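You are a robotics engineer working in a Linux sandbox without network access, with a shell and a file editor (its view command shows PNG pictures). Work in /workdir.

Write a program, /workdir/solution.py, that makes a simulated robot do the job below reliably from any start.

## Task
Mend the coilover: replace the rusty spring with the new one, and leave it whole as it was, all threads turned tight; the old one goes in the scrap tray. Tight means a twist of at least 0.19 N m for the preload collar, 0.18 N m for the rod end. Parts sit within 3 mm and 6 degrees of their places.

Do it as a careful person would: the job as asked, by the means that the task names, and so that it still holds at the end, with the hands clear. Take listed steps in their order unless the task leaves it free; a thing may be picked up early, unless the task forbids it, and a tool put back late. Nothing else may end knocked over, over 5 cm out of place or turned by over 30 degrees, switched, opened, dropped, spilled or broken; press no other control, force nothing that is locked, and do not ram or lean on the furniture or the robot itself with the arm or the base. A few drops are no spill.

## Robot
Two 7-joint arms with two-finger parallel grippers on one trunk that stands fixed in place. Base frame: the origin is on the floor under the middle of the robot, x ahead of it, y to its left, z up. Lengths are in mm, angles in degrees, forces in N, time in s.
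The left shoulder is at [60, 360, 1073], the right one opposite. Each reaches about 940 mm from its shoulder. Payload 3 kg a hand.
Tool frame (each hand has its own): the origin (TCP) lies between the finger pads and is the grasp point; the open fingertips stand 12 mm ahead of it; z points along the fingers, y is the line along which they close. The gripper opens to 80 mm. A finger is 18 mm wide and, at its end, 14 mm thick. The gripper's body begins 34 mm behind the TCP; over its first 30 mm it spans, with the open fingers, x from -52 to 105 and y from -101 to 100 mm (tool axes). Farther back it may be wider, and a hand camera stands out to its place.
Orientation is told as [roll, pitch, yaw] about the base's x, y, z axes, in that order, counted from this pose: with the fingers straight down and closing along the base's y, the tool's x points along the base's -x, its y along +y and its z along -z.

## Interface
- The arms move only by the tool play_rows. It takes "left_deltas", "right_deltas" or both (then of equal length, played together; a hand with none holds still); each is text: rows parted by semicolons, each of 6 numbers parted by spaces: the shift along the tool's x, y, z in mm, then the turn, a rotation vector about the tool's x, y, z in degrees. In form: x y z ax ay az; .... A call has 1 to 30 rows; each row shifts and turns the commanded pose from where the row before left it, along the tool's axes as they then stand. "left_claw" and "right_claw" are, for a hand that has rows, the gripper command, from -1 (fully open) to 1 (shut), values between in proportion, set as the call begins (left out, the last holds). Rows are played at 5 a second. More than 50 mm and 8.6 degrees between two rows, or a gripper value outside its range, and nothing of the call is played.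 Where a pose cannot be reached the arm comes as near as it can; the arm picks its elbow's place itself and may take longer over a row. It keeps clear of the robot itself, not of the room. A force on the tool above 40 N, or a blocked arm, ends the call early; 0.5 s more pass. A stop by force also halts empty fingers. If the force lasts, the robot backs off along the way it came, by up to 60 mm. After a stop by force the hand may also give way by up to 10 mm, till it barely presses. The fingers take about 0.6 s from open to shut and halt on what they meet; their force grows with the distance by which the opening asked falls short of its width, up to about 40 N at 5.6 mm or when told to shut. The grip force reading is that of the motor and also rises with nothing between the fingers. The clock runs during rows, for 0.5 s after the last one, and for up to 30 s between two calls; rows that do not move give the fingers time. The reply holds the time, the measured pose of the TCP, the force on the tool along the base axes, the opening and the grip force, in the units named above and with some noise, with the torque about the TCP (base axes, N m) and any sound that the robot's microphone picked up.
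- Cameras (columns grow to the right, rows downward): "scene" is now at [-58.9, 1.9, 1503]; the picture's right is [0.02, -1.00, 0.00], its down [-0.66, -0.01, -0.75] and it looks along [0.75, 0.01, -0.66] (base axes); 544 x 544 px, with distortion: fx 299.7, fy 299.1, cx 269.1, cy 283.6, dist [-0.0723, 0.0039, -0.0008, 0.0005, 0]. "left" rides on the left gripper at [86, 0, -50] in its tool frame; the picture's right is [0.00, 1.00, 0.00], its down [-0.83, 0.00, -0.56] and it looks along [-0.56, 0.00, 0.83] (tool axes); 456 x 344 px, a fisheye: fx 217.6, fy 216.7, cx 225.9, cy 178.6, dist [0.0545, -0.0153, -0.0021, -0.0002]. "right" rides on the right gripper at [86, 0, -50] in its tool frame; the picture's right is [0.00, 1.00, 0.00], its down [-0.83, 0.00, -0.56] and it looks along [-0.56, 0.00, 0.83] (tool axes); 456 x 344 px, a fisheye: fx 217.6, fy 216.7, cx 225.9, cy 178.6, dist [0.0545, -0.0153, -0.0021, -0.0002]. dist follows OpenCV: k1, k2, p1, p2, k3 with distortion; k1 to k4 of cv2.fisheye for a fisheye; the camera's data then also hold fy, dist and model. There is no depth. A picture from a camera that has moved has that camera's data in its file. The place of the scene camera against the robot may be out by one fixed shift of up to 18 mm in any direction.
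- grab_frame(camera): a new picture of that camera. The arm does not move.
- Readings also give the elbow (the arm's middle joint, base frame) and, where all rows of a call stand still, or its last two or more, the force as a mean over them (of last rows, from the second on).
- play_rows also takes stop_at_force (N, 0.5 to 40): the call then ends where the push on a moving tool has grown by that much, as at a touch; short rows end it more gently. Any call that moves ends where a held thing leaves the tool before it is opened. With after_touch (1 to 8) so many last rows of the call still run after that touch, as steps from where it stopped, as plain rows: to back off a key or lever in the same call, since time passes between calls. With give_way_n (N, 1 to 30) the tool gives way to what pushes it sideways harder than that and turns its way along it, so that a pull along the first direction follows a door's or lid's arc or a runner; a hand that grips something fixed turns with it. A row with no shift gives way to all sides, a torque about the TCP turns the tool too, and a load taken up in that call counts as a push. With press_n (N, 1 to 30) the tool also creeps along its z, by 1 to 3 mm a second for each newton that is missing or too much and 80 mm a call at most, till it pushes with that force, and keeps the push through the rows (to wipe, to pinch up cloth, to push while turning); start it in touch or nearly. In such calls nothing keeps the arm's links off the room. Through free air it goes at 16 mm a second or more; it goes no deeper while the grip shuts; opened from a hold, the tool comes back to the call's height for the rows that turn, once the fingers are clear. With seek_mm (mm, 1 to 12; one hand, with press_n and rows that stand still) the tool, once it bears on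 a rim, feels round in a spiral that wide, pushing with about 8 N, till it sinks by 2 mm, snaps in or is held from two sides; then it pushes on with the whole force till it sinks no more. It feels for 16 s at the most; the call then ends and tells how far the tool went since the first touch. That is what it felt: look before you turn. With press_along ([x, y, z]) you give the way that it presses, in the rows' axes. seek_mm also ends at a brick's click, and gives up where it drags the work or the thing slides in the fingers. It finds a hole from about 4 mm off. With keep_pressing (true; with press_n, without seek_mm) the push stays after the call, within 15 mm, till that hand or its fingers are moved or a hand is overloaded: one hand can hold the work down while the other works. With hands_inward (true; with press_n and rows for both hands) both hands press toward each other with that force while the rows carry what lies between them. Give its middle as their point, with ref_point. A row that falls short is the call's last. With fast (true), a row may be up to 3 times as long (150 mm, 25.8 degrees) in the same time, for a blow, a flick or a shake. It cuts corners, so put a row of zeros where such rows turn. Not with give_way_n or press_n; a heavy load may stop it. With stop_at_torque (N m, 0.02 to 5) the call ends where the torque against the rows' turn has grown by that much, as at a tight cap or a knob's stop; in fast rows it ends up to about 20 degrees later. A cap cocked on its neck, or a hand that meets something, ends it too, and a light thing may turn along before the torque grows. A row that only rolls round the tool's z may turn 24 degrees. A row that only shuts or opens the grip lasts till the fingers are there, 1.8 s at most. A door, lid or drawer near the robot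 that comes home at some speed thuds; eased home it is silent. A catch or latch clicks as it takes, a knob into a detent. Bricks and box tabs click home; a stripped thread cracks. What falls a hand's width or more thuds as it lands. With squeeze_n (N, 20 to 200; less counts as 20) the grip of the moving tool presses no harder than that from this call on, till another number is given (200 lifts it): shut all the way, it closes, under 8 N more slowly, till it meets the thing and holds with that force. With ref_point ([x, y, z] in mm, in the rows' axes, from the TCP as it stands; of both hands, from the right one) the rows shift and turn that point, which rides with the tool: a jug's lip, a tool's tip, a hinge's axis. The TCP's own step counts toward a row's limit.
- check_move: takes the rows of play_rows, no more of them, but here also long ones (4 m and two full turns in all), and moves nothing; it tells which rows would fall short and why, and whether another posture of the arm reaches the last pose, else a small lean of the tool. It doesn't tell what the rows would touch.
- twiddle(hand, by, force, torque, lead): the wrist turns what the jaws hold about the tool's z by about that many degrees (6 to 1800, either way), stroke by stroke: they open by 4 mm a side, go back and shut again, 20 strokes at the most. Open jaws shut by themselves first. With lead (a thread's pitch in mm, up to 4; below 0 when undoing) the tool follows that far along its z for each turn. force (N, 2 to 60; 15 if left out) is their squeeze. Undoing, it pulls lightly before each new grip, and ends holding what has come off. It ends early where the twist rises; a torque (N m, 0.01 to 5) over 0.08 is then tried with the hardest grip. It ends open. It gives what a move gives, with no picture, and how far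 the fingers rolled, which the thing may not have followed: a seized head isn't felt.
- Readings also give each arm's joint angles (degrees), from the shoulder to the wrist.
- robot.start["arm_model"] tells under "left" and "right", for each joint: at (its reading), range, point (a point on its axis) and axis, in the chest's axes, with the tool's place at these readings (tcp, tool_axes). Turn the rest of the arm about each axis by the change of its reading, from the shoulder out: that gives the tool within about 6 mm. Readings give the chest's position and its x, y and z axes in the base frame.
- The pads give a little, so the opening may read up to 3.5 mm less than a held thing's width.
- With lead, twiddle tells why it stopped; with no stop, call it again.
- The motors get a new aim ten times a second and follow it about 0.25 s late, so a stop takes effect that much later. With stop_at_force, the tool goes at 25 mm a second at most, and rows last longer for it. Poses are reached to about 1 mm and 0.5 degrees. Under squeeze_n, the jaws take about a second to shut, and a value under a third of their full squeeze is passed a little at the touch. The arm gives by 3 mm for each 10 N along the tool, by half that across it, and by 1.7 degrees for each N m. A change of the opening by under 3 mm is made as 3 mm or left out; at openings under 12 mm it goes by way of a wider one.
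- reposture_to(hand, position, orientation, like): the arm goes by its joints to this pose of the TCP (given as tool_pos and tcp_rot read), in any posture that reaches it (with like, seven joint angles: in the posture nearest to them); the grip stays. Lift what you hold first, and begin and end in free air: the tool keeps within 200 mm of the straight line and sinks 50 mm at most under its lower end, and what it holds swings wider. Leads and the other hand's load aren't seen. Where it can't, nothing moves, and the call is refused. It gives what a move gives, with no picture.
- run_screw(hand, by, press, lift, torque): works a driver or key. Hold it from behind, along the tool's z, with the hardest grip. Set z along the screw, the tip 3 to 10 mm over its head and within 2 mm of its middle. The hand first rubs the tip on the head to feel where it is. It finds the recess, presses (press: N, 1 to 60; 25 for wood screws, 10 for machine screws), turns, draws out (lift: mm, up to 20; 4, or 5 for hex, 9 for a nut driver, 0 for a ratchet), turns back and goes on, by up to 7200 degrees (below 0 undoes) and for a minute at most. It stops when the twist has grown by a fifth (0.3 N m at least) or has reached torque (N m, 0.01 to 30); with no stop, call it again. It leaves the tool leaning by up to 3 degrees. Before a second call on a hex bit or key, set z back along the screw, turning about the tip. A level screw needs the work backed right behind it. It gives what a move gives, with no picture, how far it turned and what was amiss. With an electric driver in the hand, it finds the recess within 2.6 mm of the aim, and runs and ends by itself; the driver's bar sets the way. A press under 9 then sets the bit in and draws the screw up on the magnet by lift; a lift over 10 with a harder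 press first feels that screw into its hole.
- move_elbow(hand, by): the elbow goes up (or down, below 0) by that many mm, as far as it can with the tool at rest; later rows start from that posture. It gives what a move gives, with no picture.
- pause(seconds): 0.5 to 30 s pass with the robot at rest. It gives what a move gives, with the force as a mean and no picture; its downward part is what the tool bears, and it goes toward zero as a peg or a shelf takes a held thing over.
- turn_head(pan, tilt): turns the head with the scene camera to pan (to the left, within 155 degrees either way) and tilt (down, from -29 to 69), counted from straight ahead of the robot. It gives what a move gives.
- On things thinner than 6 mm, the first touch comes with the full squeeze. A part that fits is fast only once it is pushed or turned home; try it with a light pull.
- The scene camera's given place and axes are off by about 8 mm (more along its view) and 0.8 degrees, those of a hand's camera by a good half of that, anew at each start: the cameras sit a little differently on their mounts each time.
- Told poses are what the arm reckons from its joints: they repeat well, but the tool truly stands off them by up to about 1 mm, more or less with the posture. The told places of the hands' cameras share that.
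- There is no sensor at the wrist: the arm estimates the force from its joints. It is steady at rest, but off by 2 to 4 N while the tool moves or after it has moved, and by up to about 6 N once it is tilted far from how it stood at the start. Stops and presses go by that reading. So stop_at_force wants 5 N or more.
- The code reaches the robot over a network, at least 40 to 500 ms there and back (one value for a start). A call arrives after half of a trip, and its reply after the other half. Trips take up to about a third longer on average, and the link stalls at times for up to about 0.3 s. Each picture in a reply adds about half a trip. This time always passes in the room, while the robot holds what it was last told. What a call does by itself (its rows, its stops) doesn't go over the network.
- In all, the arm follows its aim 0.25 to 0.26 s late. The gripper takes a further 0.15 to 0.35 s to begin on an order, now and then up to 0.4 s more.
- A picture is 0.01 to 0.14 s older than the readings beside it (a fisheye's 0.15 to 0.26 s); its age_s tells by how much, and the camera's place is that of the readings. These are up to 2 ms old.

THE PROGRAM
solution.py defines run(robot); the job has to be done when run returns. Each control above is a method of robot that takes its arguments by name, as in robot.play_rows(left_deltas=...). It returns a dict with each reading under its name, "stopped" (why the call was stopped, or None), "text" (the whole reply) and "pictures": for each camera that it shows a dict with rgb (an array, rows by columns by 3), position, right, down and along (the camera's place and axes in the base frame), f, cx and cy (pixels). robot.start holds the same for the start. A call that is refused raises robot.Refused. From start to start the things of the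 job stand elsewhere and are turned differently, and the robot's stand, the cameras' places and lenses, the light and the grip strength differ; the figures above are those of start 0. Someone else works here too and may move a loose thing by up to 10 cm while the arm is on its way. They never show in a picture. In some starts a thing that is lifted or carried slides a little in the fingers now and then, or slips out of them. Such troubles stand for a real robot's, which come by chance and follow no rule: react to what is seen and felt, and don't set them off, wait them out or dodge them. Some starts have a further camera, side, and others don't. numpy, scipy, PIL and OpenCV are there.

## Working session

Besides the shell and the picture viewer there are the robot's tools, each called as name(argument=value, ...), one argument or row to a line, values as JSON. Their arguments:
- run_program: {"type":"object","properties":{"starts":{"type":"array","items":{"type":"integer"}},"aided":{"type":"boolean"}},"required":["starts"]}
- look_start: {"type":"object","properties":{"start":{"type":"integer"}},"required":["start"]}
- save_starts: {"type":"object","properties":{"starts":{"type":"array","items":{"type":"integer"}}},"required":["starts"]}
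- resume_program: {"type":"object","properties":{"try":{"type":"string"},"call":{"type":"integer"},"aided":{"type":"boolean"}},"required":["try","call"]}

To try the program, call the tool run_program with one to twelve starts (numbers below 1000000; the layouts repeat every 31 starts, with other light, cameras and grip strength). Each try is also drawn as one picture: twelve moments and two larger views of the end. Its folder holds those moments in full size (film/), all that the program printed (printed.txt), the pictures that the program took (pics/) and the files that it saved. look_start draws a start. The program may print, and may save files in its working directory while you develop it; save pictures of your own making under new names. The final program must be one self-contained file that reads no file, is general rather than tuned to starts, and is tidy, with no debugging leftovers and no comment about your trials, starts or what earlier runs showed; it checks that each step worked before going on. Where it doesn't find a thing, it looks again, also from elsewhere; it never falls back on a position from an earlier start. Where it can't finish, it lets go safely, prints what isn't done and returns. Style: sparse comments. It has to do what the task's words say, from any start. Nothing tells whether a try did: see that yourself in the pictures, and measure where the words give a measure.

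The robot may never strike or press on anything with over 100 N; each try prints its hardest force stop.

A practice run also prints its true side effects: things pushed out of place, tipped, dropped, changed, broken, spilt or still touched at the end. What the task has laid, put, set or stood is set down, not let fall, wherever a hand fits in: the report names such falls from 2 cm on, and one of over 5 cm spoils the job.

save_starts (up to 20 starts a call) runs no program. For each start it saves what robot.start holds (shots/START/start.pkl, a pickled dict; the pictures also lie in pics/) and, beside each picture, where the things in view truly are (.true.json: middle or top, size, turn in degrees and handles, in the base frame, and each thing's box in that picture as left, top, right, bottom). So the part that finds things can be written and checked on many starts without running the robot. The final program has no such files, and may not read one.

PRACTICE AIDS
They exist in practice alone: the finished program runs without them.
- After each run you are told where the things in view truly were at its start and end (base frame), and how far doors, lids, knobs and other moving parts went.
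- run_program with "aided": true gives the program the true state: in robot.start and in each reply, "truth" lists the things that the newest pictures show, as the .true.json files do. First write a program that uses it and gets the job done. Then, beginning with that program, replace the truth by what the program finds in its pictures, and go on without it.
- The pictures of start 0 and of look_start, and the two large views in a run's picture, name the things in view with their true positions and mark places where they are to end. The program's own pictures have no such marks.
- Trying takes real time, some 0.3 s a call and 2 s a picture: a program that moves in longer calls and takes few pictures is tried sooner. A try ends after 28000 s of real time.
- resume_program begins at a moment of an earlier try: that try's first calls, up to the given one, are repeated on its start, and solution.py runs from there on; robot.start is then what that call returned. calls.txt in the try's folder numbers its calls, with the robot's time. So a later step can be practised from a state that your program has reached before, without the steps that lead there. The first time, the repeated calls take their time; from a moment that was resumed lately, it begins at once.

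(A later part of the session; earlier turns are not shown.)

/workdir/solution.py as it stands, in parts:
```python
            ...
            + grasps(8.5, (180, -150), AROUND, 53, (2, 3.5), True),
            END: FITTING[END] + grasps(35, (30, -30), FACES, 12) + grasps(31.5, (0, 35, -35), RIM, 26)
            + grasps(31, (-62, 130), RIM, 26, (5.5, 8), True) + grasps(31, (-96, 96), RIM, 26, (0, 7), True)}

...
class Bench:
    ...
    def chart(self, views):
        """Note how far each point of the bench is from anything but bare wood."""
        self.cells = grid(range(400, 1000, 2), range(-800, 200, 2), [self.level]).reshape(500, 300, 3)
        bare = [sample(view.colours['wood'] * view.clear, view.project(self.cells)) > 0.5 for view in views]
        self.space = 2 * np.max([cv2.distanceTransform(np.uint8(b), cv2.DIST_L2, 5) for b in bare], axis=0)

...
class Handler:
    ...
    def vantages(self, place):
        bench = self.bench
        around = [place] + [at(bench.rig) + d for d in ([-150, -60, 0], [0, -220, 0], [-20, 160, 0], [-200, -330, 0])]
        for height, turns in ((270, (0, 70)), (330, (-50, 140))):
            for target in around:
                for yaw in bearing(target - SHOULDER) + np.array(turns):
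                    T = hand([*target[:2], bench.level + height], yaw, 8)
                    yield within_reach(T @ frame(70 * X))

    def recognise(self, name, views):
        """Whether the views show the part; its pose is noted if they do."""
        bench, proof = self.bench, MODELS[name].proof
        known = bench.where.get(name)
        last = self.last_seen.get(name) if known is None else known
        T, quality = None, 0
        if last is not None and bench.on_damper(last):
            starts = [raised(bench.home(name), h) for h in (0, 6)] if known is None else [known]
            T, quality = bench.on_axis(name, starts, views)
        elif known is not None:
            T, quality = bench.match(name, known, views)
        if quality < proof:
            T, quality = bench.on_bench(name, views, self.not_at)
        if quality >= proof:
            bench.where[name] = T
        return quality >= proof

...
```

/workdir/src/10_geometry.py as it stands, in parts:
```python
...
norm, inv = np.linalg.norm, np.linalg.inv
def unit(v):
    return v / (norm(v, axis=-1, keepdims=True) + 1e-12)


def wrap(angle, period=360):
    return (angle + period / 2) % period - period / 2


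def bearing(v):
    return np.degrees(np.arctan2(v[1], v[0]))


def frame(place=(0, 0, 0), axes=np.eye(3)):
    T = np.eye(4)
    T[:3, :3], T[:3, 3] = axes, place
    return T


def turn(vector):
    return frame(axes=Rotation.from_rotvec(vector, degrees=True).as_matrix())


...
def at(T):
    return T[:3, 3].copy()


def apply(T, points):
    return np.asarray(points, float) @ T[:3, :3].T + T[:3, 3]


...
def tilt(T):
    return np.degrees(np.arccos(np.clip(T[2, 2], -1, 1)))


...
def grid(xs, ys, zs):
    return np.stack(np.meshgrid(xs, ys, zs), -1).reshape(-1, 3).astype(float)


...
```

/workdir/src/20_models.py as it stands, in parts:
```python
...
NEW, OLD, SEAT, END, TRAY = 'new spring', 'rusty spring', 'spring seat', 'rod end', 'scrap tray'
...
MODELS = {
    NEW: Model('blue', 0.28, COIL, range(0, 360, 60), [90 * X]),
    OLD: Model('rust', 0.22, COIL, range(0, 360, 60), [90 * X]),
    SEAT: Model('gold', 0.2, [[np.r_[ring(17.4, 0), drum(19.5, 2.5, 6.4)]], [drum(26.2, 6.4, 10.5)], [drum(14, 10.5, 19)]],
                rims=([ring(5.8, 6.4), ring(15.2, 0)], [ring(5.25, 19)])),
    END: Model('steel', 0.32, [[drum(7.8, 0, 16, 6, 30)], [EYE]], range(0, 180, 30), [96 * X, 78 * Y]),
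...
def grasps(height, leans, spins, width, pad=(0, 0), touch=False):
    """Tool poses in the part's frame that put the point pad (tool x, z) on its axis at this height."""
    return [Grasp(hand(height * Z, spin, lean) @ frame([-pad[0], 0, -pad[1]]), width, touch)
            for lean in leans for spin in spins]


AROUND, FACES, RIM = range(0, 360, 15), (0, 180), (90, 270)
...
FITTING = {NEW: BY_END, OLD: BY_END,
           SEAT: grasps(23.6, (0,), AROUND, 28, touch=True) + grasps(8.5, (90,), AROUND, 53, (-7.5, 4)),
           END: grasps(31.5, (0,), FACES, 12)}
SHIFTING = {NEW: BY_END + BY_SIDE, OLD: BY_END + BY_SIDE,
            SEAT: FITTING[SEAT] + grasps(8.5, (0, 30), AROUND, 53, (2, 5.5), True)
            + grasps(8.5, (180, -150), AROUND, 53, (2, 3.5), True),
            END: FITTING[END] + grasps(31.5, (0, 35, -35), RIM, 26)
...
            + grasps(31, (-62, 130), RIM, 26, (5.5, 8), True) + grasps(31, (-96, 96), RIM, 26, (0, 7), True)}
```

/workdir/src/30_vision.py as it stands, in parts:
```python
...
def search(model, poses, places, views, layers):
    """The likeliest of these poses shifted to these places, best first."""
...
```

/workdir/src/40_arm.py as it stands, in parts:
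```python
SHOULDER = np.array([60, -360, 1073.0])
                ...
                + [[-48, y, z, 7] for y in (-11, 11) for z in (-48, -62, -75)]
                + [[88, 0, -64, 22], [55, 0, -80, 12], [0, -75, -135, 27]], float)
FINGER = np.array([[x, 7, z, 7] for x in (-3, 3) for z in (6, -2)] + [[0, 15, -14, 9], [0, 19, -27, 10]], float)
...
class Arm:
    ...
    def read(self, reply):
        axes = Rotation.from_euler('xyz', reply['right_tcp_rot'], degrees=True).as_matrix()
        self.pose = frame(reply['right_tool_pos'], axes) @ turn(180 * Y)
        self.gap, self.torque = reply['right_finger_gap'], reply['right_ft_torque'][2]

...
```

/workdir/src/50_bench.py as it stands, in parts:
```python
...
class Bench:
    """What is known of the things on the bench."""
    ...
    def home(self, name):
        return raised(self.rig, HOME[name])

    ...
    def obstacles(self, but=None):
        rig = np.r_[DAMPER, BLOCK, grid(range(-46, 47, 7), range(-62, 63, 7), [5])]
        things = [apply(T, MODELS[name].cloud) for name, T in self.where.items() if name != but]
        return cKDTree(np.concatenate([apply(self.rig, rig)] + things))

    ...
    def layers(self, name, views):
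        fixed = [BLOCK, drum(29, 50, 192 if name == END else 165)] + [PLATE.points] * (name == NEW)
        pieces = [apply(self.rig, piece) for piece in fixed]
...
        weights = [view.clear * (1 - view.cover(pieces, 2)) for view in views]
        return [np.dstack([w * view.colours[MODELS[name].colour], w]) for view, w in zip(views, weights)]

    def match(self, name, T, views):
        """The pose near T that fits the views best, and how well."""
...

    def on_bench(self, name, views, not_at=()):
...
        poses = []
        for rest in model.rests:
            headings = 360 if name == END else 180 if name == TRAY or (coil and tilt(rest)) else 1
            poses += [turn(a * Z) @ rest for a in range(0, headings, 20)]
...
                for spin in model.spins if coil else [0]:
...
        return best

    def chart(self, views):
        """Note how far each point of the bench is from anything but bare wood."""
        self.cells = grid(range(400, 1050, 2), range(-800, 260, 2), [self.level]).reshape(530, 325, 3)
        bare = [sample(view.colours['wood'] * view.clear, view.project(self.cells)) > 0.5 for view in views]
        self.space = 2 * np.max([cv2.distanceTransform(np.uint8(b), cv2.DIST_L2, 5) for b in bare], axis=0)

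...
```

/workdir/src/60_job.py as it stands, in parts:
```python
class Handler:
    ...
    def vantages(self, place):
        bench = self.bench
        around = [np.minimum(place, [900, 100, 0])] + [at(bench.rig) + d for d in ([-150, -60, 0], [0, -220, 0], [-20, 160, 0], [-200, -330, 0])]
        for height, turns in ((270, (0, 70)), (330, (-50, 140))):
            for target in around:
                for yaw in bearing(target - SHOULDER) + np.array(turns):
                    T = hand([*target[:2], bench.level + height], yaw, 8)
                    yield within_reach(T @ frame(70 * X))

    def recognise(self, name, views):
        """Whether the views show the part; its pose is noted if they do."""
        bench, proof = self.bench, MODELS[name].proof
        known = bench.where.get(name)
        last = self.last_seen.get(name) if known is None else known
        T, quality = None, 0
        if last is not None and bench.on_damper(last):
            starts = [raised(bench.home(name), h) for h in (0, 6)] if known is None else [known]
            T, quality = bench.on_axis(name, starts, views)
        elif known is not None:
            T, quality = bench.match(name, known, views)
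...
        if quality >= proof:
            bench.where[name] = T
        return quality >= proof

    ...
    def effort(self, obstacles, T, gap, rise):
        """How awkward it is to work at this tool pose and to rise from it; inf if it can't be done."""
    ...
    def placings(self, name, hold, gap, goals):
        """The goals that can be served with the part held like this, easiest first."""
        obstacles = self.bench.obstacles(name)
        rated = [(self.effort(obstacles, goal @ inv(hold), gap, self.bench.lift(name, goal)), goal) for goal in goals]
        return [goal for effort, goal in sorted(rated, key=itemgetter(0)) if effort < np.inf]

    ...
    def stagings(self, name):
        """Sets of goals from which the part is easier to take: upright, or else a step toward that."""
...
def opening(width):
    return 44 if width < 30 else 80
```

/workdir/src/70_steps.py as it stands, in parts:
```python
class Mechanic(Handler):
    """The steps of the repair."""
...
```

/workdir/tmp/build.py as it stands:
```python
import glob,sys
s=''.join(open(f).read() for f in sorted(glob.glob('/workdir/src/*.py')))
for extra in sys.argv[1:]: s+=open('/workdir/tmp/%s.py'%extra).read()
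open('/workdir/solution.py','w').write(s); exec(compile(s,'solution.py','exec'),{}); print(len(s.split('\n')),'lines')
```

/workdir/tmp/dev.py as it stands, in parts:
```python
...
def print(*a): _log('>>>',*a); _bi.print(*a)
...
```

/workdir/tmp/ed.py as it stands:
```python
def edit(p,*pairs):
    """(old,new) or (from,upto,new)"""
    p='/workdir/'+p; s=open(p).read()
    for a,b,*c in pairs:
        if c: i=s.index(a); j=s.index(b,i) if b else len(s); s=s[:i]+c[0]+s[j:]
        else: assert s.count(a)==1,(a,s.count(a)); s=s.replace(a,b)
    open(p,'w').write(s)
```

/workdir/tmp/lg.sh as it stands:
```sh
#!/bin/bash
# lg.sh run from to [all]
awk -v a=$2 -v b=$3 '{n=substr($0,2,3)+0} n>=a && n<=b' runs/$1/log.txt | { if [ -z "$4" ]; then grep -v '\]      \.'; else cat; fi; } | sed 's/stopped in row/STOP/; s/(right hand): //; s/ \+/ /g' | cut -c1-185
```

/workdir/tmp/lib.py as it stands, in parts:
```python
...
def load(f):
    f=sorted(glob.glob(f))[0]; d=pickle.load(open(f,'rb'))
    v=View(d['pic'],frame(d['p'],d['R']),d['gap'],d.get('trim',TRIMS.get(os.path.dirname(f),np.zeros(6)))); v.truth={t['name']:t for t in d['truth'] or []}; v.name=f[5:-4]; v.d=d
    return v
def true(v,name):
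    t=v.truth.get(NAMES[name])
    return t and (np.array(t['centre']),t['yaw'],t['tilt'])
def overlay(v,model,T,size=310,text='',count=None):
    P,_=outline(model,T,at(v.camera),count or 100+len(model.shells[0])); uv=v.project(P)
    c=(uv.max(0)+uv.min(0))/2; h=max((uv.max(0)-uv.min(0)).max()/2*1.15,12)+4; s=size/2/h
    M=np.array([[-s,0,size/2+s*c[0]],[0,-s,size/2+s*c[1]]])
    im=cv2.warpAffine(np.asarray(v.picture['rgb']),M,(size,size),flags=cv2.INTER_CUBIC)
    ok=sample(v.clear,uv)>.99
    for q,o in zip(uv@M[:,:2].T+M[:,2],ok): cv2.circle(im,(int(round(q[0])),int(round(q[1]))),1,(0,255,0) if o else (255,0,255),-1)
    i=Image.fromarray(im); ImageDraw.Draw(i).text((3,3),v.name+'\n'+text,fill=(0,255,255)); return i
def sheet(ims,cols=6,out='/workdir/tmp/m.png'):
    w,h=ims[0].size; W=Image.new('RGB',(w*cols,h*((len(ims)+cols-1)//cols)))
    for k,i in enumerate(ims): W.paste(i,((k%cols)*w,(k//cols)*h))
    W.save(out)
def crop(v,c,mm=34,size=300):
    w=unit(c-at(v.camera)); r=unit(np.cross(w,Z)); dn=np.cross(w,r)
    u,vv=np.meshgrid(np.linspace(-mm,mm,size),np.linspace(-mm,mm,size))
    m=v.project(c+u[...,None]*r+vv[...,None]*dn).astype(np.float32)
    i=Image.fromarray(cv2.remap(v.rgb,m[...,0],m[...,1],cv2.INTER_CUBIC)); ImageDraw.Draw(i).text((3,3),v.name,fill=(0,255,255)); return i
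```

```bash
cd /workdir; python3 - <<'E'
exec(open('tmp/ed.py').read())
edit('src/50_bench.py',
("    def on_bench(self","    def chart(",'''    def on_bench(self, name, views, not_at=()):
        """The resting pose anywhere on the bench that fits best. A place that misled twice is left out."""
        model, coil = MODELS[name], name in (NEW, OLD)
        places, bare = self.cells[::3, ::3].reshape(-1, 3), self.space[::3, ::3].ravel() > 2
        usable = (norm((places - SHOULDER)[:, :2], axis=1) < 990) & (places[:, 0] > 470)
        usable &= sum(norm((places - place)[:, :2], axis=1) < 25 for place in not_at) < 2
        regions = [(usable, 1)]
        if name in (SEAT, END):  # small parts show only from close by, and best where there was nothing before
            usable &= np.min([norm(places - at(view.camera), axis=1) for view in views], axis=0) < 480
            regions = [(usable & bare, 1), (usable & ~bare, 0.7)]
        poses = []
        for rest in model.rests:
            headings = 360 if name == END else 180 if name == TRAY or (coil and tilt(rest)) else 1
            poses += [turn(a * Z) @ rest for a in range(0, headings, 20)]
        best, layers = (None, 0), self.layers(name, views)
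        for region, odds in regions:
            for start in search(model, poses, places[region], views, layers)[:5 if coil else 16]:
                for spin in model.spins if coil else [0]:
                    T, quality = self.match(name, start @ turn(spin * Z), views)
                    best = max(best, (T, odds * quality), key=itemgetter(1))
        return best

'''),
("grid(range(400, 1000, 2), range(-800, 200, 2), [self.level]).reshape(500, 300, 3)","grid(range(400, 1050, 2), range(-800, 260, 2), [self.level]).reshape(530, 325, 3)"),
("""        pieces = [apply(self.rig, piece) for piece in fixed]
""","""        pieces = [apply(self.rig, piece) for piece in fixed]
        pieces += [apply(T, MODELS[other].points) for other, T in self.where.items()
                   if name == END and other in (NEW, OLD, SEAT)]
"""))
edit('src/60_job.py',
("around = [place] + ","around = [np.minimum(place, [900, 100, 0])] + "),
("""        if quality < proof:
            T, quality = bench.on_bench(name, views, self.not_at)
""","""        if quality < proof or (name == END and tilt(T) > 45):
            T, quality = max((T, quality), bench.on_bench(name, views, self.not_at), key=itemgetter(1))
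"""))
edit('src/20_models.py',
("grasps(35, (30, -30), FACES, 12) + grasps(31.5, (0, 35, -35), RIM, 26)\n","grasps(31.5, (0, 35, -35), RIM, 26)\n            + grasps(31, (32, -46, 78, -78), FACES, 12, (0, 3))\n"))
E
cat > tmp/t3.py <<'E'
exec(open('/workdir/tmp/lib.py').read())
d,bb,trim=pickle.load(open('runs/016_start2/state_158.pk','rb')); b=Bench(bb['rig']); b.__dict__.update(bb)
m=Mechanic.__new__(Mechanic); m.__dict__.update(d); m.bench=b
for k in (SEAT,NEW,END): b.where.pop(k,None)
def outward(T): return np.degrees(np.arctan2(T[:3,2]@unit((at(T)-SHOULDER)*[1,1,0]),-T[2,2]))
def plan(name,T,choices,goals):
    obs=b.obstacles(name)
    rated=sorted([(m.effort(obs,T@g.pose,opening(g.width),40),i) for i,g in enumerate(choices)])
    for e,i in rated:
        if e==np.inf: break
        g=choices[i]; P=m.placings(name,inv(g.pose),opening(g.width),goals)
        if P: return '%.0f/%.0f>%.0f/%.0f'%(180-tilt(T@g.pose),outward(T@g.pose),180-tilt(P[0]@g.pose),outward(P[0]@g.pose))
name={'e':END,'n':NEW}[sys.argv[1]]
st=list(m.stagings(name)); print(at(st[0][0]))
fin=[b.home(name)@turn(a*Z) for a in AROUND]
for rest in MODELS[name].rests[1:]:
  for p in ([560,-300],[680,-320],[800,-320],[900,-300]):
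    p=np.array(p+[b.level]); out=[]
    for h in range(0,360,45):
        T=frame(p)@turn((h+bearing(p-SHOULDER)-bearing(rest[:,2]))*Z)@rest
        r=plan(name,T,FITTING[name],fin); r=r and 'F'+r
        r=r or plan(name,T,SHIFTING[name],st[0])
        if not r: r=plan(name,T,SHIFTING[name],st[1]); r=r and 'S'
        out.append('%d:%s'%(h,r))
    print(round(tilt(rest)),p[:2],*out)
print('staged',[(round(wrap(bearing(T[:,2])-bearing(at(T)-SHOULDER))),plan(name,T,FITTING[name],fin) or plan(name,T,SHIFTING[name],st[0])) for T in st[1][::max(1,len(st[1])//4)]])
E
time python3 tmp/t3.py e; time python3 tmp/t3.py n
```

```text
[ 690.   -310.    739.04]
96 [ 560. -300.] 0:S 45:S 90:S 135:S 180:S 225:S 270:S 315:S
96 [ 680. -320.] 0:S 45:S 90:S 135:S 180:S 225:S 270:S 315:S
96 [ 800. -320.] 0:S 45:S 90:S 135:S 180:S 225:S 270:S 315:S
96 [ 900. -300.] 0:None 45:None 90:None 135:None 180:None 225:None 270:None 315:None
78 [ 560. -300.] 0:46/-46>32/32 45:46/-37>32/32 90:46/-1>32/32 135:32/24>46/-41 180:32/32>46/-41 225:32/24>46/-41 270:46/-1>32/32 315:46/-37>32/32
78 [ 680. -320.] 0:32/-32>46/-41 45:None 90:46/-1>32/32 135:32/24>46/-41 180:32/32>46/-41 225:32/24>46/-41 270:46/-1>32/32 315:46/-37>32/32
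78 [ 800. -320.] 0:None 45:None 90:None 135:32/24>46/-41 180:32/32>46/-41 225:32/24>46/-41 270:46/-1>32/32 315:None
78 [ 900. -300.] 0:None 45:None 90:None 135:32/24>46/-41 180:32/32>46/-41 225:32/24>46/-41 270:None 315:None
staged [(180, None), (180, None)]
[ 690.   -310.    739.04]
90 [ 560. -300.] 0:F33/-33>57/57 45:F33/-26>57/57 90:F33/-3>57/57 135:F33/23>57/57 180:F33/33>57/57 225:0/-0>90/90 270:F33/-3>57/57 315:F33/-26>57/57
90 [ 680. -320.] 0:F33/-33>57/57 45:F33/-26>57/57 90:F33/-3>57/57 135:F33/23>57/57 180:F33/33>57/57 225:0/-0>90/90 270:F33/-3>57/57 315:F33/-26>57/57
90 [ 800. -320.] 0:0/0>90/90 45:S 90:0/0>90/90 135:F33/24>57/57 180:F33/33>57/57 225:0/-0>90/90 270:F33/-2>57/57 315:0/-0>90/90
90 [ 900. -300.] 0:S 45:None 90:None 135:F33/24>57/57 180:F33/33>57/57 225:None 270:None 315:S
staged [(180, '33/33>57/57'), (180, '33/33>57/57'), (0, '0/0>90/90'), (0, '0/0>90/90')]
real	0m2.559s
user	0m2.454s
sys	0m0.129s

real	0m4.211s
user	0m4.401s
sys	0m0.069s
```

```bash
cd /workdir; python3 - <<'E'
exec(open('tmp/ed.py').read())
edit('src/40_arm.py',
("+ [[88, 0, -64, 22], [55, 0, -80, 12], [0, -75, -135, 27]], float)",
 "+ [[x, y, z, 9] for x, z in ((88, -56), (98, -68), (80, -68)) for y in (-12, 12)]\n                + [[55, 0, -80, 12], [0, -75, -135, 27]], float)"))
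E
python3 tmp/t3.py e; python3 tmp/build.py dev x_resume x_lab
```

```text
[ 690.   -310.    739.04]
96 [ 560. -300.] 0:34/-34>62/-40 45:S 90:34/-1>62/-40 135:34/25>62/-40 180:34/34>62/-40 225:34/25>62/-40 270:34/-1>62/-40 315:34/-26>62/-40
96 [ 680. -320.] 0:34/-34>62/-40 45:S 90:34/-1>62/-40 135:34/25>62/-40 180:34/34>62/-40 225:34/25>62/-40 270:34/-1>62/-40 315:34/-26>62/-40
96 [ 800. -320.] 0:S 45:S 90:S 135:34/25>62/-40 180:34/34>62/-40 225:34/25>62/-40 270:34/-0>62/-40 315:S
96 [ 900. -300.] 0:S 45:S 90:None 135:34/25>62/-40 180:34/34>62/-40 225:34/25>62/-40 270:None 315:S
78 [ 560. -300.] 0:46/-46>32/32 45:46/-37>32/32 90:32/-1>46/-41 135:32/24>46/-41 180:32/32>46/-41 225:32/24>46/-41 270:32/-1>46/-41 315:46/-37>32/32
78 [ 680. -320.] 0:32/-32>46/-41 45:None 90:32/-1>46/-41 135:32/24>46/-41 180:32/32>46/-41 225:32/24>46/-41 270:32/-1>46/-41 315:46/-37>32/32
78 [ 800. -320.] 0:None 45:None 90:32/-1>46/-41 135:32/24>46/-41 180:32/32>46/-41 225:32/24>46/-41 270:32/-1>46/-41 315:None
78 [ 900. -300.] 0:None 45:None 90:None 135:32/24>46/-41 180:32/32>46/-41 225:32/24>46/-41 270:None 315:None
staged [(180, '34/34>62/-40'), (180, '34/34>62/-40')]
1361 lines
```

resume_program(
  try="020_start2",
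  call=224,
  aided=true,
)

```text
start 2: the program ran to its end; ended at 666 s after 270 calls; force stops 0; side effects: co end is still touched; picture: runs/022_start2/film.png
truly, at the start (base frame, mm): damper middle [808.0, -130.0, 850.0], turned -90.0 degrees; spring guide middle [808.0, -130.0, 822.0], turned -89.0 degrees; bump stop middle [808.0, -130.0, 893.0], turned -90.0 degrees; spring middle [652.0, -166.0, 793.0], turned -59.0 degrees; top spring seat middle [808.0, -130.0, 929.0], turned -90.0 degrees; preload collar middle [808.0, -130.0, 810.0], turned -90.0 degrees; rod end middle [808.0, -130.0, 960.0], turned -90.0 degrees; rusty spring middle [808.0, -130.0, 872.0], turned -90.0 degrees; scrap top [822.0, 85.0, 744.0], turned -90.0 degrees
truly, at the end (base frame, mm): damper middle [808.0, -130.0, 850.0], turned -90.0 degrees; spring guide middle [808.0, -130.0, 822.0], turned -90.0 degrees; bump stop middle [808.0, -130.0, 894.0], turned -89.0 degrees; spring middle [809.0, -130.0, 872.0], turned -54.0 degrees; top spring seat middle [808.0, -130.0, 929.0], turned -39.0 degrees; preload collar middle [808.0, -130.0, 810.0], turned -90.0 degrees; rod end middle [692.0, -312.0, 786.0], turned 135.0 degrees; rusty spring middle [813.0, 67.0, 797.0], turned -102.0 degrees; scrap top [822.0, 85.0, 744.0], turned -90.0 degrees; peg board middle [793.0, -420.0, 749.0], turned -90.0 degrees; scrap tray middle [822.0, 85.0, 760.0], turned -90.0 degrees
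Held up: the spring seat is not where it was.
Held up: the spring seat does not go down to its place.
Held up: the rod end has moved.
Held up: the rod end does not come to rest where it should.
Held up: the rod end does not come to rest where it should.
Held up: the rod end does not come to rest where it should.
Held up: the rod end does not come to rest where it should.
Held up: the rod end does not come to rest where it should.
Held up: the rod end does not come to rest where it should.
Held up: the rod end does not come to rest where it should.
```

```bash
cd /workdir; tmp/lg.sh 022_start2 0 150 | grep -v ' look ' | cut -c1-150
```

```text
[ 1 330] =====STEP <lambda>
[ 7 336] on_bench spring seat q 0.36 [ 711.4 -322.2 749.2] yaw -2 tilt 180 ERR [-0.6 1.8 0.2] (yaw 148 tilt 180)
[ 7 336] free_spot [630. 20. 739.]
[ 10 342] close_on spring seat grasp [ 2. -0. 5.] lean 0 twist -48
[ 11 342] match spring seat q 0.34 [ 711.1 -322.9 749.2] yaw -5 tilt 180 ERR [-0.9 1.1 0.2] (yaw 148 tilt 180)
[ 14 346] match spring seat q 0.39 [ 711.3 -323.1 749.2] yaw -12 tilt 180 ERR [-0.7 0.9 0.2] (yaw 148 tilt 180)
[ 19 352] gauge q 0.38 [ 2.4 0.2 -5.9] turn [ 0. 0.3 -0. ] [ 711.2 -322.1 749.1] yaw -12 tilt 180 ERR [-0.8 -0.1 -0.9] (yaw 148 tilt 180)
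[ 23 361] gauge q 0.36 [ 2.1 0.6 -6.2] turn [-0. 0.5 -0. ] [ 806.2 -127.7 966.3] yaw 15 tilt 179 ERR [-0.8 0.3 -0.7] (yaw 175 tilt 180)
[ 23 361] has_slid False hold [ 2.4 0.2 -5.9] [ 806.2 -128.2 966. ] yaw 15 tilt 180 ERR [-0.8 -0.2 -1. ] (yaw 175 tilt 180)
[ 24 364] lower 6.7
[ 25 364] gauge q 0.32 [ 2.2 0.7 -6.3] turn [0. 0.4 0. ] [ 806.5 -129.1 933.8] yaw 15 tilt 179 ERR [-0.5 -0.1 -0.2] (yaw 175 tilt 180)
[ 25 364] has_slid False hold [ 2.4 0.2 -5.9] [ 806.6 -129.6 933.4] yaw 15 tilt 180 ERR [-0.4 -0.6 -0.6] (yaw 175 tilt 180)
[ 29 374] close_on spring seat grasp [-1. 3.9 1. ] lean 90 twist -150
[ 30 374] on_axis spring seat q 0.34 [ 806.6 -130. 926.8] yaw 12 tilt 180 ERR [-0.4 -1. 0.8] (yaw 175 tilt 180)
[ 33 379] on_axis spring seat q 0.29 [ 806.7 -130. 926.3] yaw 16 tilt 180 ERR [-0.3 -1. 0.3] (yaw 175 tilt 180)
[ 37 384] gauge q 0.30 [ 0.4 -0.4 3.3] turn [-0. 1.6 0. ] [ 806.5 -130.4 926.3] yaw 16 tilt 179 ERR [-0.5 -0.4 -0.7] (yaw 176 tilt 180)
[ 39 386] check: right hand would fall short: row 9, 10, 11, 12 (row 9: joint 5 at its end (1 is at the shoulder); short by 2.0 mm and 4.0 degrees; an
[ 40 386] check: right hand would fall short: row 9, 10, 11, 12 (row 9: joint 5 at its end (1 is at the shoulder); short by 0.0 mm and 6.0 degrees; an
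[ 44 395] gauge q 0.17 [0.5 0.2 3.9] turn [ 0. -0.2 -0. ] [ 807.3 -129.1 965.9] yaw 105 tilt 0 ERR [ 0.3 -0.1 0.9] (yaw -54 tilt 1)
[ 44 395] has_slid False hold [ 0.4 -0.4 3.3] [ 807.1 -129.9 966. ] yaw 105 tilt 0 ERR [ 0.1 -0.9 1. ] (yaw -54 tilt 1)
[ 46 399] lower -3.3
[ 49 402] on_axis spring seat q 0.07 [ 806.7 -129.2 944.6] yaw 96 tilt 0 ERR [-1.3 -0.2 13.6] (yaw -54 tilt 4)
[ 49 402] on_bench spring seat q 0.00 None
[ 49 402] >>> Held up: the spring seat is not where it was.
[ 57 414] on_axis spring seat q 0.39 [ 807. -128.7 931.3] yaw -0 tilt 0 ERR [-1. 0.3 0.3] (yaw -54 tilt 4)
[ 59 417] close_on spring seat grasp [ 0. 0. 23.6] lean 0 twist -46
[ 60 417] on_axis spring seat q 0.33 [ 807.4 -128.7 929.9] yaw 8 tilt 0 ERR [-0.6 0.3 -1.1] (yaw -54 tilt 4)
[ 63 422] on_axis spring seat q 0.36 [ 807.5 -128.3 930. ] yaw 6 tilt 0 ERR [-0.5 0.7 -1. ] (yaw -54 tilt 4)
[ 67 427] gauge q 0.20 [-0.7 0.1 21.2] turn [0. 0.1 0. ] [ 808.1 -128.7 930.9] yaw 6 tilt 1 ERR [1.1 0.3 1.9] (yaw -53 tilt 0)
[ 71 430] gauge q 0.20 [-0.4 0.3 20.9] turn [ 0. -0.4 -0. ] [ 807. -129.4 967.3] yaw 15 tilt 0 ERR [1. 0.6 2.3] (yaw -45 tilt 0)
[ 71 430] has_slid False hold [-0.7 0.1 21.2] [ 807.4 -129.4 967. ] yaw 15 tilt 0 ERR [1.4 0.6 2. ] (yaw -45 tilt 0)
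[ 73 435] lower 2.5
[ 74 435] gauge q 0.25 [-0.7 0.3 21. ] turn [-0. 0.3 -0. ] [ 806.6 -128.5 931.6] yaw 15 tilt 0 ERR [0.6 0.5 1.6] (yaw -44 tilt 0)
[ 74 435] has_slid False hold [-0.7 0.1 21.2] [ 806.6 -128.7 931.4] yaw 15 tilt 0 ERR [0.6 0.3 1.4] (yaw -44 tilt 0)
[ 76 438] lower 2.4
[ 77 438] gauge q 0.24 [-0.7 0.5 21. ] turn [-0. 0. 0.] [ 808.7 -128.7 931.5] yaw 15 tilt 0 ERR [0.7 1.3 1.5] (yaw -44 tilt 0)
[ 77 438] has_slid False hold [-0.7 0.1 21.2] [ 808.8 -129. 931.3] yaw 15 tilt 0 ERR [0.8 1. 1.3] (yaw -44 tilt 0)
[ 79 440] lower 2.0
[ 80 440] gauge q 0.24 [-0.6 0.3 20.8] turn [-0. 0.1 0. ] [ 807.6 -128.5 931.3] yaw 15 tilt 0 ERR [0.6 0.5 1.3] (yaw -44 tilt 0)
[ 80 440] has_slid False hold [-0.7 0.1 21.2] [ 807.8 -128.6 930.9] yaw 15 tilt 0 ERR [0.8 0.4 0.9] (yaw -44 tilt 0)
[ 82 443] lower 2.4
[ 83 443] gauge q 0.25 [-0.7 0.4 20.8] turn [-0. -0.3 0. ] [ 805.8 -129.2 931.7] yaw 15 tilt 1 ERR [-0.2 0.8 1.7] (yaw -45 tilt 1)
[ 83 443] has_slid False hold [-0.7 0.1 21.2] [ 806. -129.4 931.3] yaw 15 tilt 0 ERR [0. 0.6 1.3] (yaw -45 tilt 1)
[ 85 446] lower 2.1
[ 86 446] gauge q 0.24 [-0.6 0.4 21.1] turn [ 0. 0.3 -0. ] [ 806.8 -129.5 931.1] yaw 15 tilt 0 ERR [0.8 0.5 1.1] (yaw -45 tilt 1)
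[ 86 446] has_slid False hold [-0.7 0.1 21.2] [ 807.1 -129.7 931. ] yaw 15 tilt 0 ERR [1.1 0.3 1. ] (yaw -45 tilt 1)
[ 88 449] lower 2.7
[ 89 449] gauge q 0.25 [-0.6 0.3 21.1] turn [ 0. -0.2 0. ] [ 809.2 -128.3 931.7] yaw 15 tilt 0 ERR [0.2 0.7 1.7] (yaw -45 tilt 1)
[ 89 449] has_slid False hold [-0.7 0.1 21.2] [ 809.4 -128.4 931.6] yaw 15 tilt 0 ERR [0.4 0.6 1.6] (yaw -45 tilt 1)
[ 91 451] lower 2.4
[ 92 451] gauge q 0.24 [-0.5 0.4 20.9] turn [-0. -0.1 0. ] [ 807.5 -126.6 931.6] yaw 15 tilt 0 ERR [0.5 0.4 1.6] (yaw -45 tilt 0)
[ 92 451] has_slid False hold [-0.7 0.1 21.2] [ 807.9 -126.8 931.3] yaw 15 tilt 0 ERR [0.9 0.2 1.3] (yaw -45 tilt 0)
[ 94 454] lower 2.6
[ 95 454] gauge q 0.26 [-0.5 0.3 20.8] turn [-0. -0. -0.] [ 805.2 -127.7 931.9] yaw 15 tilt 0 ERR [0.2 1.3 1.9] (yaw -44 tilt 1)
[ 95 454] has_slid False hold [-0.7 0.1 21.2] [ 805.5 -127.8 931.5] yaw 15 tilt 0 ERR [0.5 1.2 1.5] (yaw -44 tilt 1)
[ 97 457] lower 2.6
[ 98 457] gauge q 0.25 [-0.6 0.3 21. ] turn [-0. 0.5 0. ] [ 804.7 -130. 931.7] yaw 15 tilt 0 ERR [0.7 1. 1.7] (yaw -45 tilt 1)
[ 98 457] has_slid False hold [-0.7 0.1 21.2] [ 804.8 -130.2 931.5] yaw 15 tilt 0 ERR [0.8 0.8 1.5] (yaw -45 tilt 1)
[100 460] lower 2.6
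[101 460] gauge q 0.26 [-0.6 0.2 21.1] turn [0. 0.2 0. ] [ 807.9 -131.2 931.6] yaw 15 tilt 0 ERR [0.9 0.8 1.6] (yaw -45 tilt 0)
[101 460] has_slid False hold [-0.7 0.1 21.2] [ 808. -131.3 931.5] yaw 15 tilt 0 ERR [1. 0.7 1.5] (yaw -45 tilt 0)
[103 462] lower 2.5
[104 462] gauge q 0.24 [-0.7 0.4 20.9] turn [-0. 0.3 -0. ] [ 809.4 -131.2 931.7] yaw 15 tilt 0 ERR [0.4 0.8 1.7] (yaw -45 tilt 0)
[104 462] has_slid False hold [-0.7 0.1 21.2] [ 809.5 -131.4 931.4] yaw 15 tilt 0 ERR [0.5 0.6 1.4] (yaw -45 tilt 0)
[104 462] >>> Held up: the spring seat does not go down to its place.
[105 462] gauge q 0.23 [-0.7 0.4 20.9] turn [-0. 0.1 0. ] [ 809.4 -131.1 931.7] yaw 15 tilt 0 ERR [0.4 0.9 1.7] (yaw -45 tilt 0)
[105 462] has_slid False hold [-0.7 0.1 21.2] [ 809.5 -131.4 931.4] yaw 15 tilt 0 ERR [0.5 0.6 1.4] (yaw -45 tilt 0)
[106 465] free_spot [630. 20. 739.]
[110 473] gauge q 0.19 [-0.7 0.5 20.9] turn [0. 0.3 0. ] [629.8 19.1 774.6] yaw 30 tilt 0 ERR [0.8 1.1 1.6] (yaw -29 tilt 1)
[110 473] has_slid False hold [-0.7 0.1 21.2] [630. 18.8 774.3] yaw 30 tilt 0 ERR [1. 0.8 1.3] (yaw -29 tilt 1)
[111 475] lower 2.3
[112 475] gauge q 0.20 [-0.8 0.5 20.9] turn [0. 0.4 0. ] [629.5 20.4 751.2] yaw 30 tilt 0 ERR [0.5 1.4 1.2] (yaw -29 tilt 0)
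[112 475] has_slid False hold [-0.7 0.1 21.2] [629.7 20.1 750.9] yaw 30 tilt 0 ERR [0.7 1.1 0.9] (yaw -29 tilt 0)
[116 480] close_on spring seat grasp [ 0. 0. 23.6] lean 0 twist -47
[117 480] match spring seat q 0.39 [628.5 20.1 748.5] yaw 30 tilt 0 ERR [-0.5 1.1 -0.5] (yaw -29 tilt 0)
[120 485] match spring seat q 0.44 [628.2 20.1 748.6] yaw 31 tilt 0 ERR [-0.8 1.1 -0.4] (yaw -29 tilt 0)
[125 491] gauge q 0.48 [ 0.8 0.6 23.4] turn [-0. -0.1 0. ] [627.8 21. 748.9] yaw 31 tilt 0 ERR [-1.2 -0. -1.1] (yaw -31 tilt 0)
[130 501] gauge q 0.55 [ 0.9 0.8 23. ] turn [ 0. 0.3 -0. ] [ 806.7 -129.3 966.3] yaw 30 tilt 0 ERR [-1.3 0.7 -0.7] (yaw -32 tilt 0)
[130 501] has_slid False hold [ 0.8 0.6 23.4] [ 806.9 -129.5 965.9] yaw 30 tilt 0 ERR [-1.1 0.5 -1.1] (yaw -32 tilt 0)
[132 505] lower -0.5
[135 508] on_axis spring seat q 0.40 [ 807. -129.3 928.7] yaw 31 tilt 0 ERR [-1. 0.7 -0.3] (yaw -39 tilt 0)
[135 508] =====STEP start_end
[138 513] close_on rod end grasp [ 0. 0. 31.5] lean 0 twist -47
[139 513] match rod end q 0.08 [ 682. -318.4 760.4] yaw 3 tilt 0 ERR [27. 1.6 9.4] (yaw -179 tilt 78)
[139 513] on_bench rod end q 0.45 [ 655.1 -319.4 750.1] yaw -180 tilt 78 ERR [ 0.1 0.6 -0.9] (yaw -179 tilt 78)
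[139 513] >>> Held up: the rod end has moved.
[141 516] free_spot [ 690. -310. 739.]
[143 519] close_on rod end grasp [ 2.2 0. 33.1] lean 32 twist -46
[144 519] match rod end q 0.43 [ 646.8 -319.1 750.1] yaw 2 tilt 78 ERR [-8.2 0.9 -0.9] (yaw -179 tilt 78)
[144 519] on_bench rod end q 0.39 [ 646.4 -320.1 750.1] yaw 179 tilt 78 ERR [-8.6 -0.1 -0.9] (yaw -179 tilt 78)
[147 524] match rod end q 0.53 [ 649. -319.8 750.2] yaw 1 tilt 78 ERR [-6. 0.2 -0.8] (yaw -179 tilt 78)
[147 524] on_bench rod end q 0.53 [ 648.8 -319.9 750.1] yaw -179 tilt 78 ERR [-6.2 0.1 -0.9] (yaw -179 tilt 78)
```

```bash
cd /workdir; tmp/lg.sh 022_start2 141 170 all | cut -c1-170; cat > tmp/t4.py <<'E'
exec(open('/workdir/tmp/lib.py').read())
d,bb,trim=pickle.load(open('runs/022_start2/state_135.pk','rb')); b=Bench(bb['rig']); b.__dict__.update(bb)
M=MODELS[END]; ims=[]
fs=sorted(glob.glob('runs/022_start2/*.pkl')); k=[i for i,f in enumerate(fs) if 'close_on' in f][-1]
for f in fs[k-3:k+3]:
    v=load(f); t=true(v,END); print(f,t)
    T,q=b.on_bench(END,[v]) if 'confirm' in f else (None,0)
    ims.append(overlay(v,M,T,400) if T is not None else crop(v,t[0],45,400))
sheet(ims,3)
E
python3 tmp/t4.py
```

```text
[141 516] . [679.6, -320.4, 840.3] [-0.3, 0.0, -0.1] F [-1.3, 0.5, -0.8] Tz -0.1 gap 44.4 q [ 34 36 -32 110 28 41 -14]
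[141 516] free_spot [ 690. -310. 739.]
[143 519] . [644.1, -320.2, 795.2] [0.0, -31.9, 0.5] F [0.5, -0.4, 0.4] Tz -0.16 gap 44.4 q [-15 40 29 128 48 -26 -49]
[143 519] close_on rod end grasp [ 2.2 0. 33.1] lean 32 twist -46
[144 519] look 039_confirm
[144 519] match rod end q 0.43 [ 646.8 -319.1 750.1] yaw 2 tilt 78 ERR [-8.2 0.9 -0.9] (yaw -179 tilt 78)
[144 519] on_bench rod end q 0.39 [ 646.4 -320.1 750.1] yaw 179 tilt 78 ERR [-8.6 -0.1 -0.9] (yaw -179 tilt 78)
[145 522] . [635.1, -319.0, 795.3] [0.0, -31.9, 2.3] F [1.0, -1.2, -0.8] Tz -0.03 gap 44.4 q [-17 39 31 131 45 -27 -48]
[146 524] . [636.3, -319.7, 757.4] [0.0, -31.9, 2.3] F [1.5, -0.5, 0.3] Tz 0.15 gap 44.4 q [-18 46 31 128 40 -30 -46]
[147 524] look 040_confirm
[147 524] match rod end q 0.53 [ 649. -319.8 750.2] yaw 1 tilt 78 ERR [-6. 0.2 -0.8] (yaw -179 tilt 78)
[147 524] on_bench rod end q 0.53 [ 648.8 -319.9 750.1] yaw -179 tilt 78 ERR [-6.2 0.1 -0.9] (yaw -179 tilt 78)
[148 528] . [637.6, -319.9, 757.0] [0.0, -32.2, 1.0] F [0.1, -0.6, -0.9] Tz 0.19 gap 44.4 q [-18 47 30 128 41 -31 -46]
[149 529] . [637.4, -319.9, 755.2] [0.0, -32.2, 1.0] F [-0.8, -0.5, 0.4] Tz 0.23 gap 44.4 q [-18 47 30 128 41 -32 -46]
[150 531] . [638.2, -320.2, 755.2] [0.0, -32.3, 1.0] F [0.0, -1.5, 2.5] Tz 0.23 gap 10.5 q [-18 47 30 128 41 -32 -46]
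[151 531] look 041_close_on
[151 531] gauge q 0.00 [-21.7 -0. 24.8] turn [0. 0. 0.] [ 648.8 -320. 750.2] yaw 1 tilt 78 ERR [-7.2 -0. -0.8] (yaw -179 tilt 78)
[152 533] . [638.4, -320.4, 779.8] [0.0, -32.2, 1.0] F [0.9, 0.4, -2.5] Tz 0.0 gap 10.5 q [-17 42 30 129 43 -29 -46]
[154 539] . [692.5, -312.4, 901.5] [-0.2, 45.9, -45.2] F [-0.4, 0.5, -0.5] Tz -0.12 gap 10.5 q [ 10 52 -24 68 43 104 28]
[155 541] . [691.2, -311.5, 796.4] [0.3, 46.2, -44.9] F [-0.6, 0.3, -0.6] Tz -0.12 gap 10.5 q [ 10 62 -23 66 46 98 24]
[156 541] look 042_has_slid
[156 541] gauge q 0.00 [-21.7 -0. 24.8] turn [-0. 0. 0.] [ 689.3 -309.5 785. ] yaw -45 tilt 0 ERR [-1.7 1.5 7. ] (yaw 135 tilt 1)
[156 541] has_slid False hold [-21.7 0. 24.8] [ 689.3 -309.5 785. ] yaw -45 tilt 0 ERR [-1.7 1.5 7. ] (yaw 135 tilt 1)
[157 543] . [691.9, -311.5, 779.6] [0.1, 46.2, -45.0] F [-0.9, 0.3, 1.5] Tz -0.27 gap 10.5 q [ 9 64 -22 65 46 97 24] STOP 6 the force on the tool changed by as much as wa
[157 543] lower 7.8
[158 545] . [691.3, -311.7, 804.6] [0.1, 46.2, -45.0] F [-0.1, 0.0, -0.6] Tz -0.14 gap 10.4 q [ 10 62 -22 67 45 98 24]
[160 546] . [692.4, -312.1, 797.2] [-0.3, 45.8, -45.3] F [-0.4, 0.4, 0.8] Tz -0.1 gap 10.4 q [ 10 62 -22 66 45 97 24]
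[161 546] look 043_has_slid
[161 546] gauge q 0.00 [-21.7 0. 24.8] turn [-0. 0. 0.] [ 690.5 -310.2 785.8] yaw -45 tilt 0 ERR [-1.5 1.8 6.8] (yaw 135 tilt 0)
[161 546] has_slid False hold [-21.7 0. 24.8] [ 690.5 -310.2 785.8] yaw -45 tilt 0 ERR [-1.5 1.8 6.8] (yaw 135 tilt 0)
[162 549] . [692.6, -311.9, 779.7] [-0.3, 46.0, -45.3] F [0.2, 0.9, 1.7] Tz -0.08 gap 10.4 q [ 9 64 -22 65 45 96 24] STOP 7 the force on the tool changed by as much as wa
[162 549] lower 7.9
[163 550] . [691.8, -312.4, 804.5] [-0.3, 46.0, -45.2] F [-0.2, 1.3, -1.2] Tz -0.2 gap 10.4 q [ 9 62 -22 66 44 98 25]
[165 552] . [692.3, -311.1, 796.5] [0.4, 46.0, -44.7] F [-0.3, 0.7, 0.9] Tz -0.18 gap 10.4 q [ 9 62 -22 66 44 97 24]
[166 552] look 044_has_slid
[166 552] gauge q 0.00 [-21.7 0. 24.8] turn [-0. -0. 0.] [ 690.4 -309.1 785.1] yaw -45 tilt 0 ERR [-1.6 1.9 7.1] (yaw 135 tilt 0)
[166 552] has_slid False hold [-21.7 0. 24.8] [ 690.4 -309.1 785.1] yaw -45 tilt 0 ERR [-1.6 1.9 7.1] (yaw 135 tilt 0)
[167 554] . [692.5, -311.6, 779.5] [0.3, 46.0, -44.8] F [0.1, 0.1, 1.1] Tz -0.2 gap 10.4 q [ 8 64 -21 65 45 96 24] STOP 6 the force on the tool changed by as much as was 
[167 554] lower 7.7
[168 556] . [692.3, -312.0, 804.4] [0.4, 46.0, -44.7] F [-0.7, 0.0, -1.9] Tz -0.21 gap 10.4 q [ 9 61 -21 67 44 97 25]
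[168 556] >>> Held up: the rod end does not come to rest where it should.
[169 556] look 045_has_slid
[169 556] gauge q 0.00 [-21.7 0. 24.8] turn [-0. -0. 0.] [ 690.4 -310. 793. ] yaw -45 tilt 0 ERR [-1.6 2. 7. ] (yaw 135 tilt 0)
[169 556] has_slid False hold [-21.7 0. 24.8] [ 690.4 -310. 793. ] yaw -45 tilt 0 ERR [-1.6 2. 7. ] (yaw 135 tilt 0)
[170 558] . [691.9, -311.8, 829.9] [0.3, 46.0, -44.7] F [-1.1, 0.2, -0.3] Tz -0.22 gap 10.4 q [ 9 58 -21 68 43 98 25]
[170 558] free_spot [ 690. -310. 739.]
runs/022_start2/038_confirm.pkl (array([ 655., -320.,  751.]), -179.0, 78)
runs/022_start2/039_confirm.pkl (array([ 655., -320.,  751.]), -179.0, 78)
runs/022_start2/040_confirm.pkl (array([ 655., -320.,  751.]), -179.0, 78)
runs/022_start2/041_close_on.pkl (array([ 656., -320.,  751.]), -179.0, 78)
runs/022_start2/042_has_slid.pkl (array([ 691., -311.,  778.]), 135.0, 1)
runs/022_start2/043_has_slid.pkl (array([ 692., -312.,  779.]), 135.0, 0)
```

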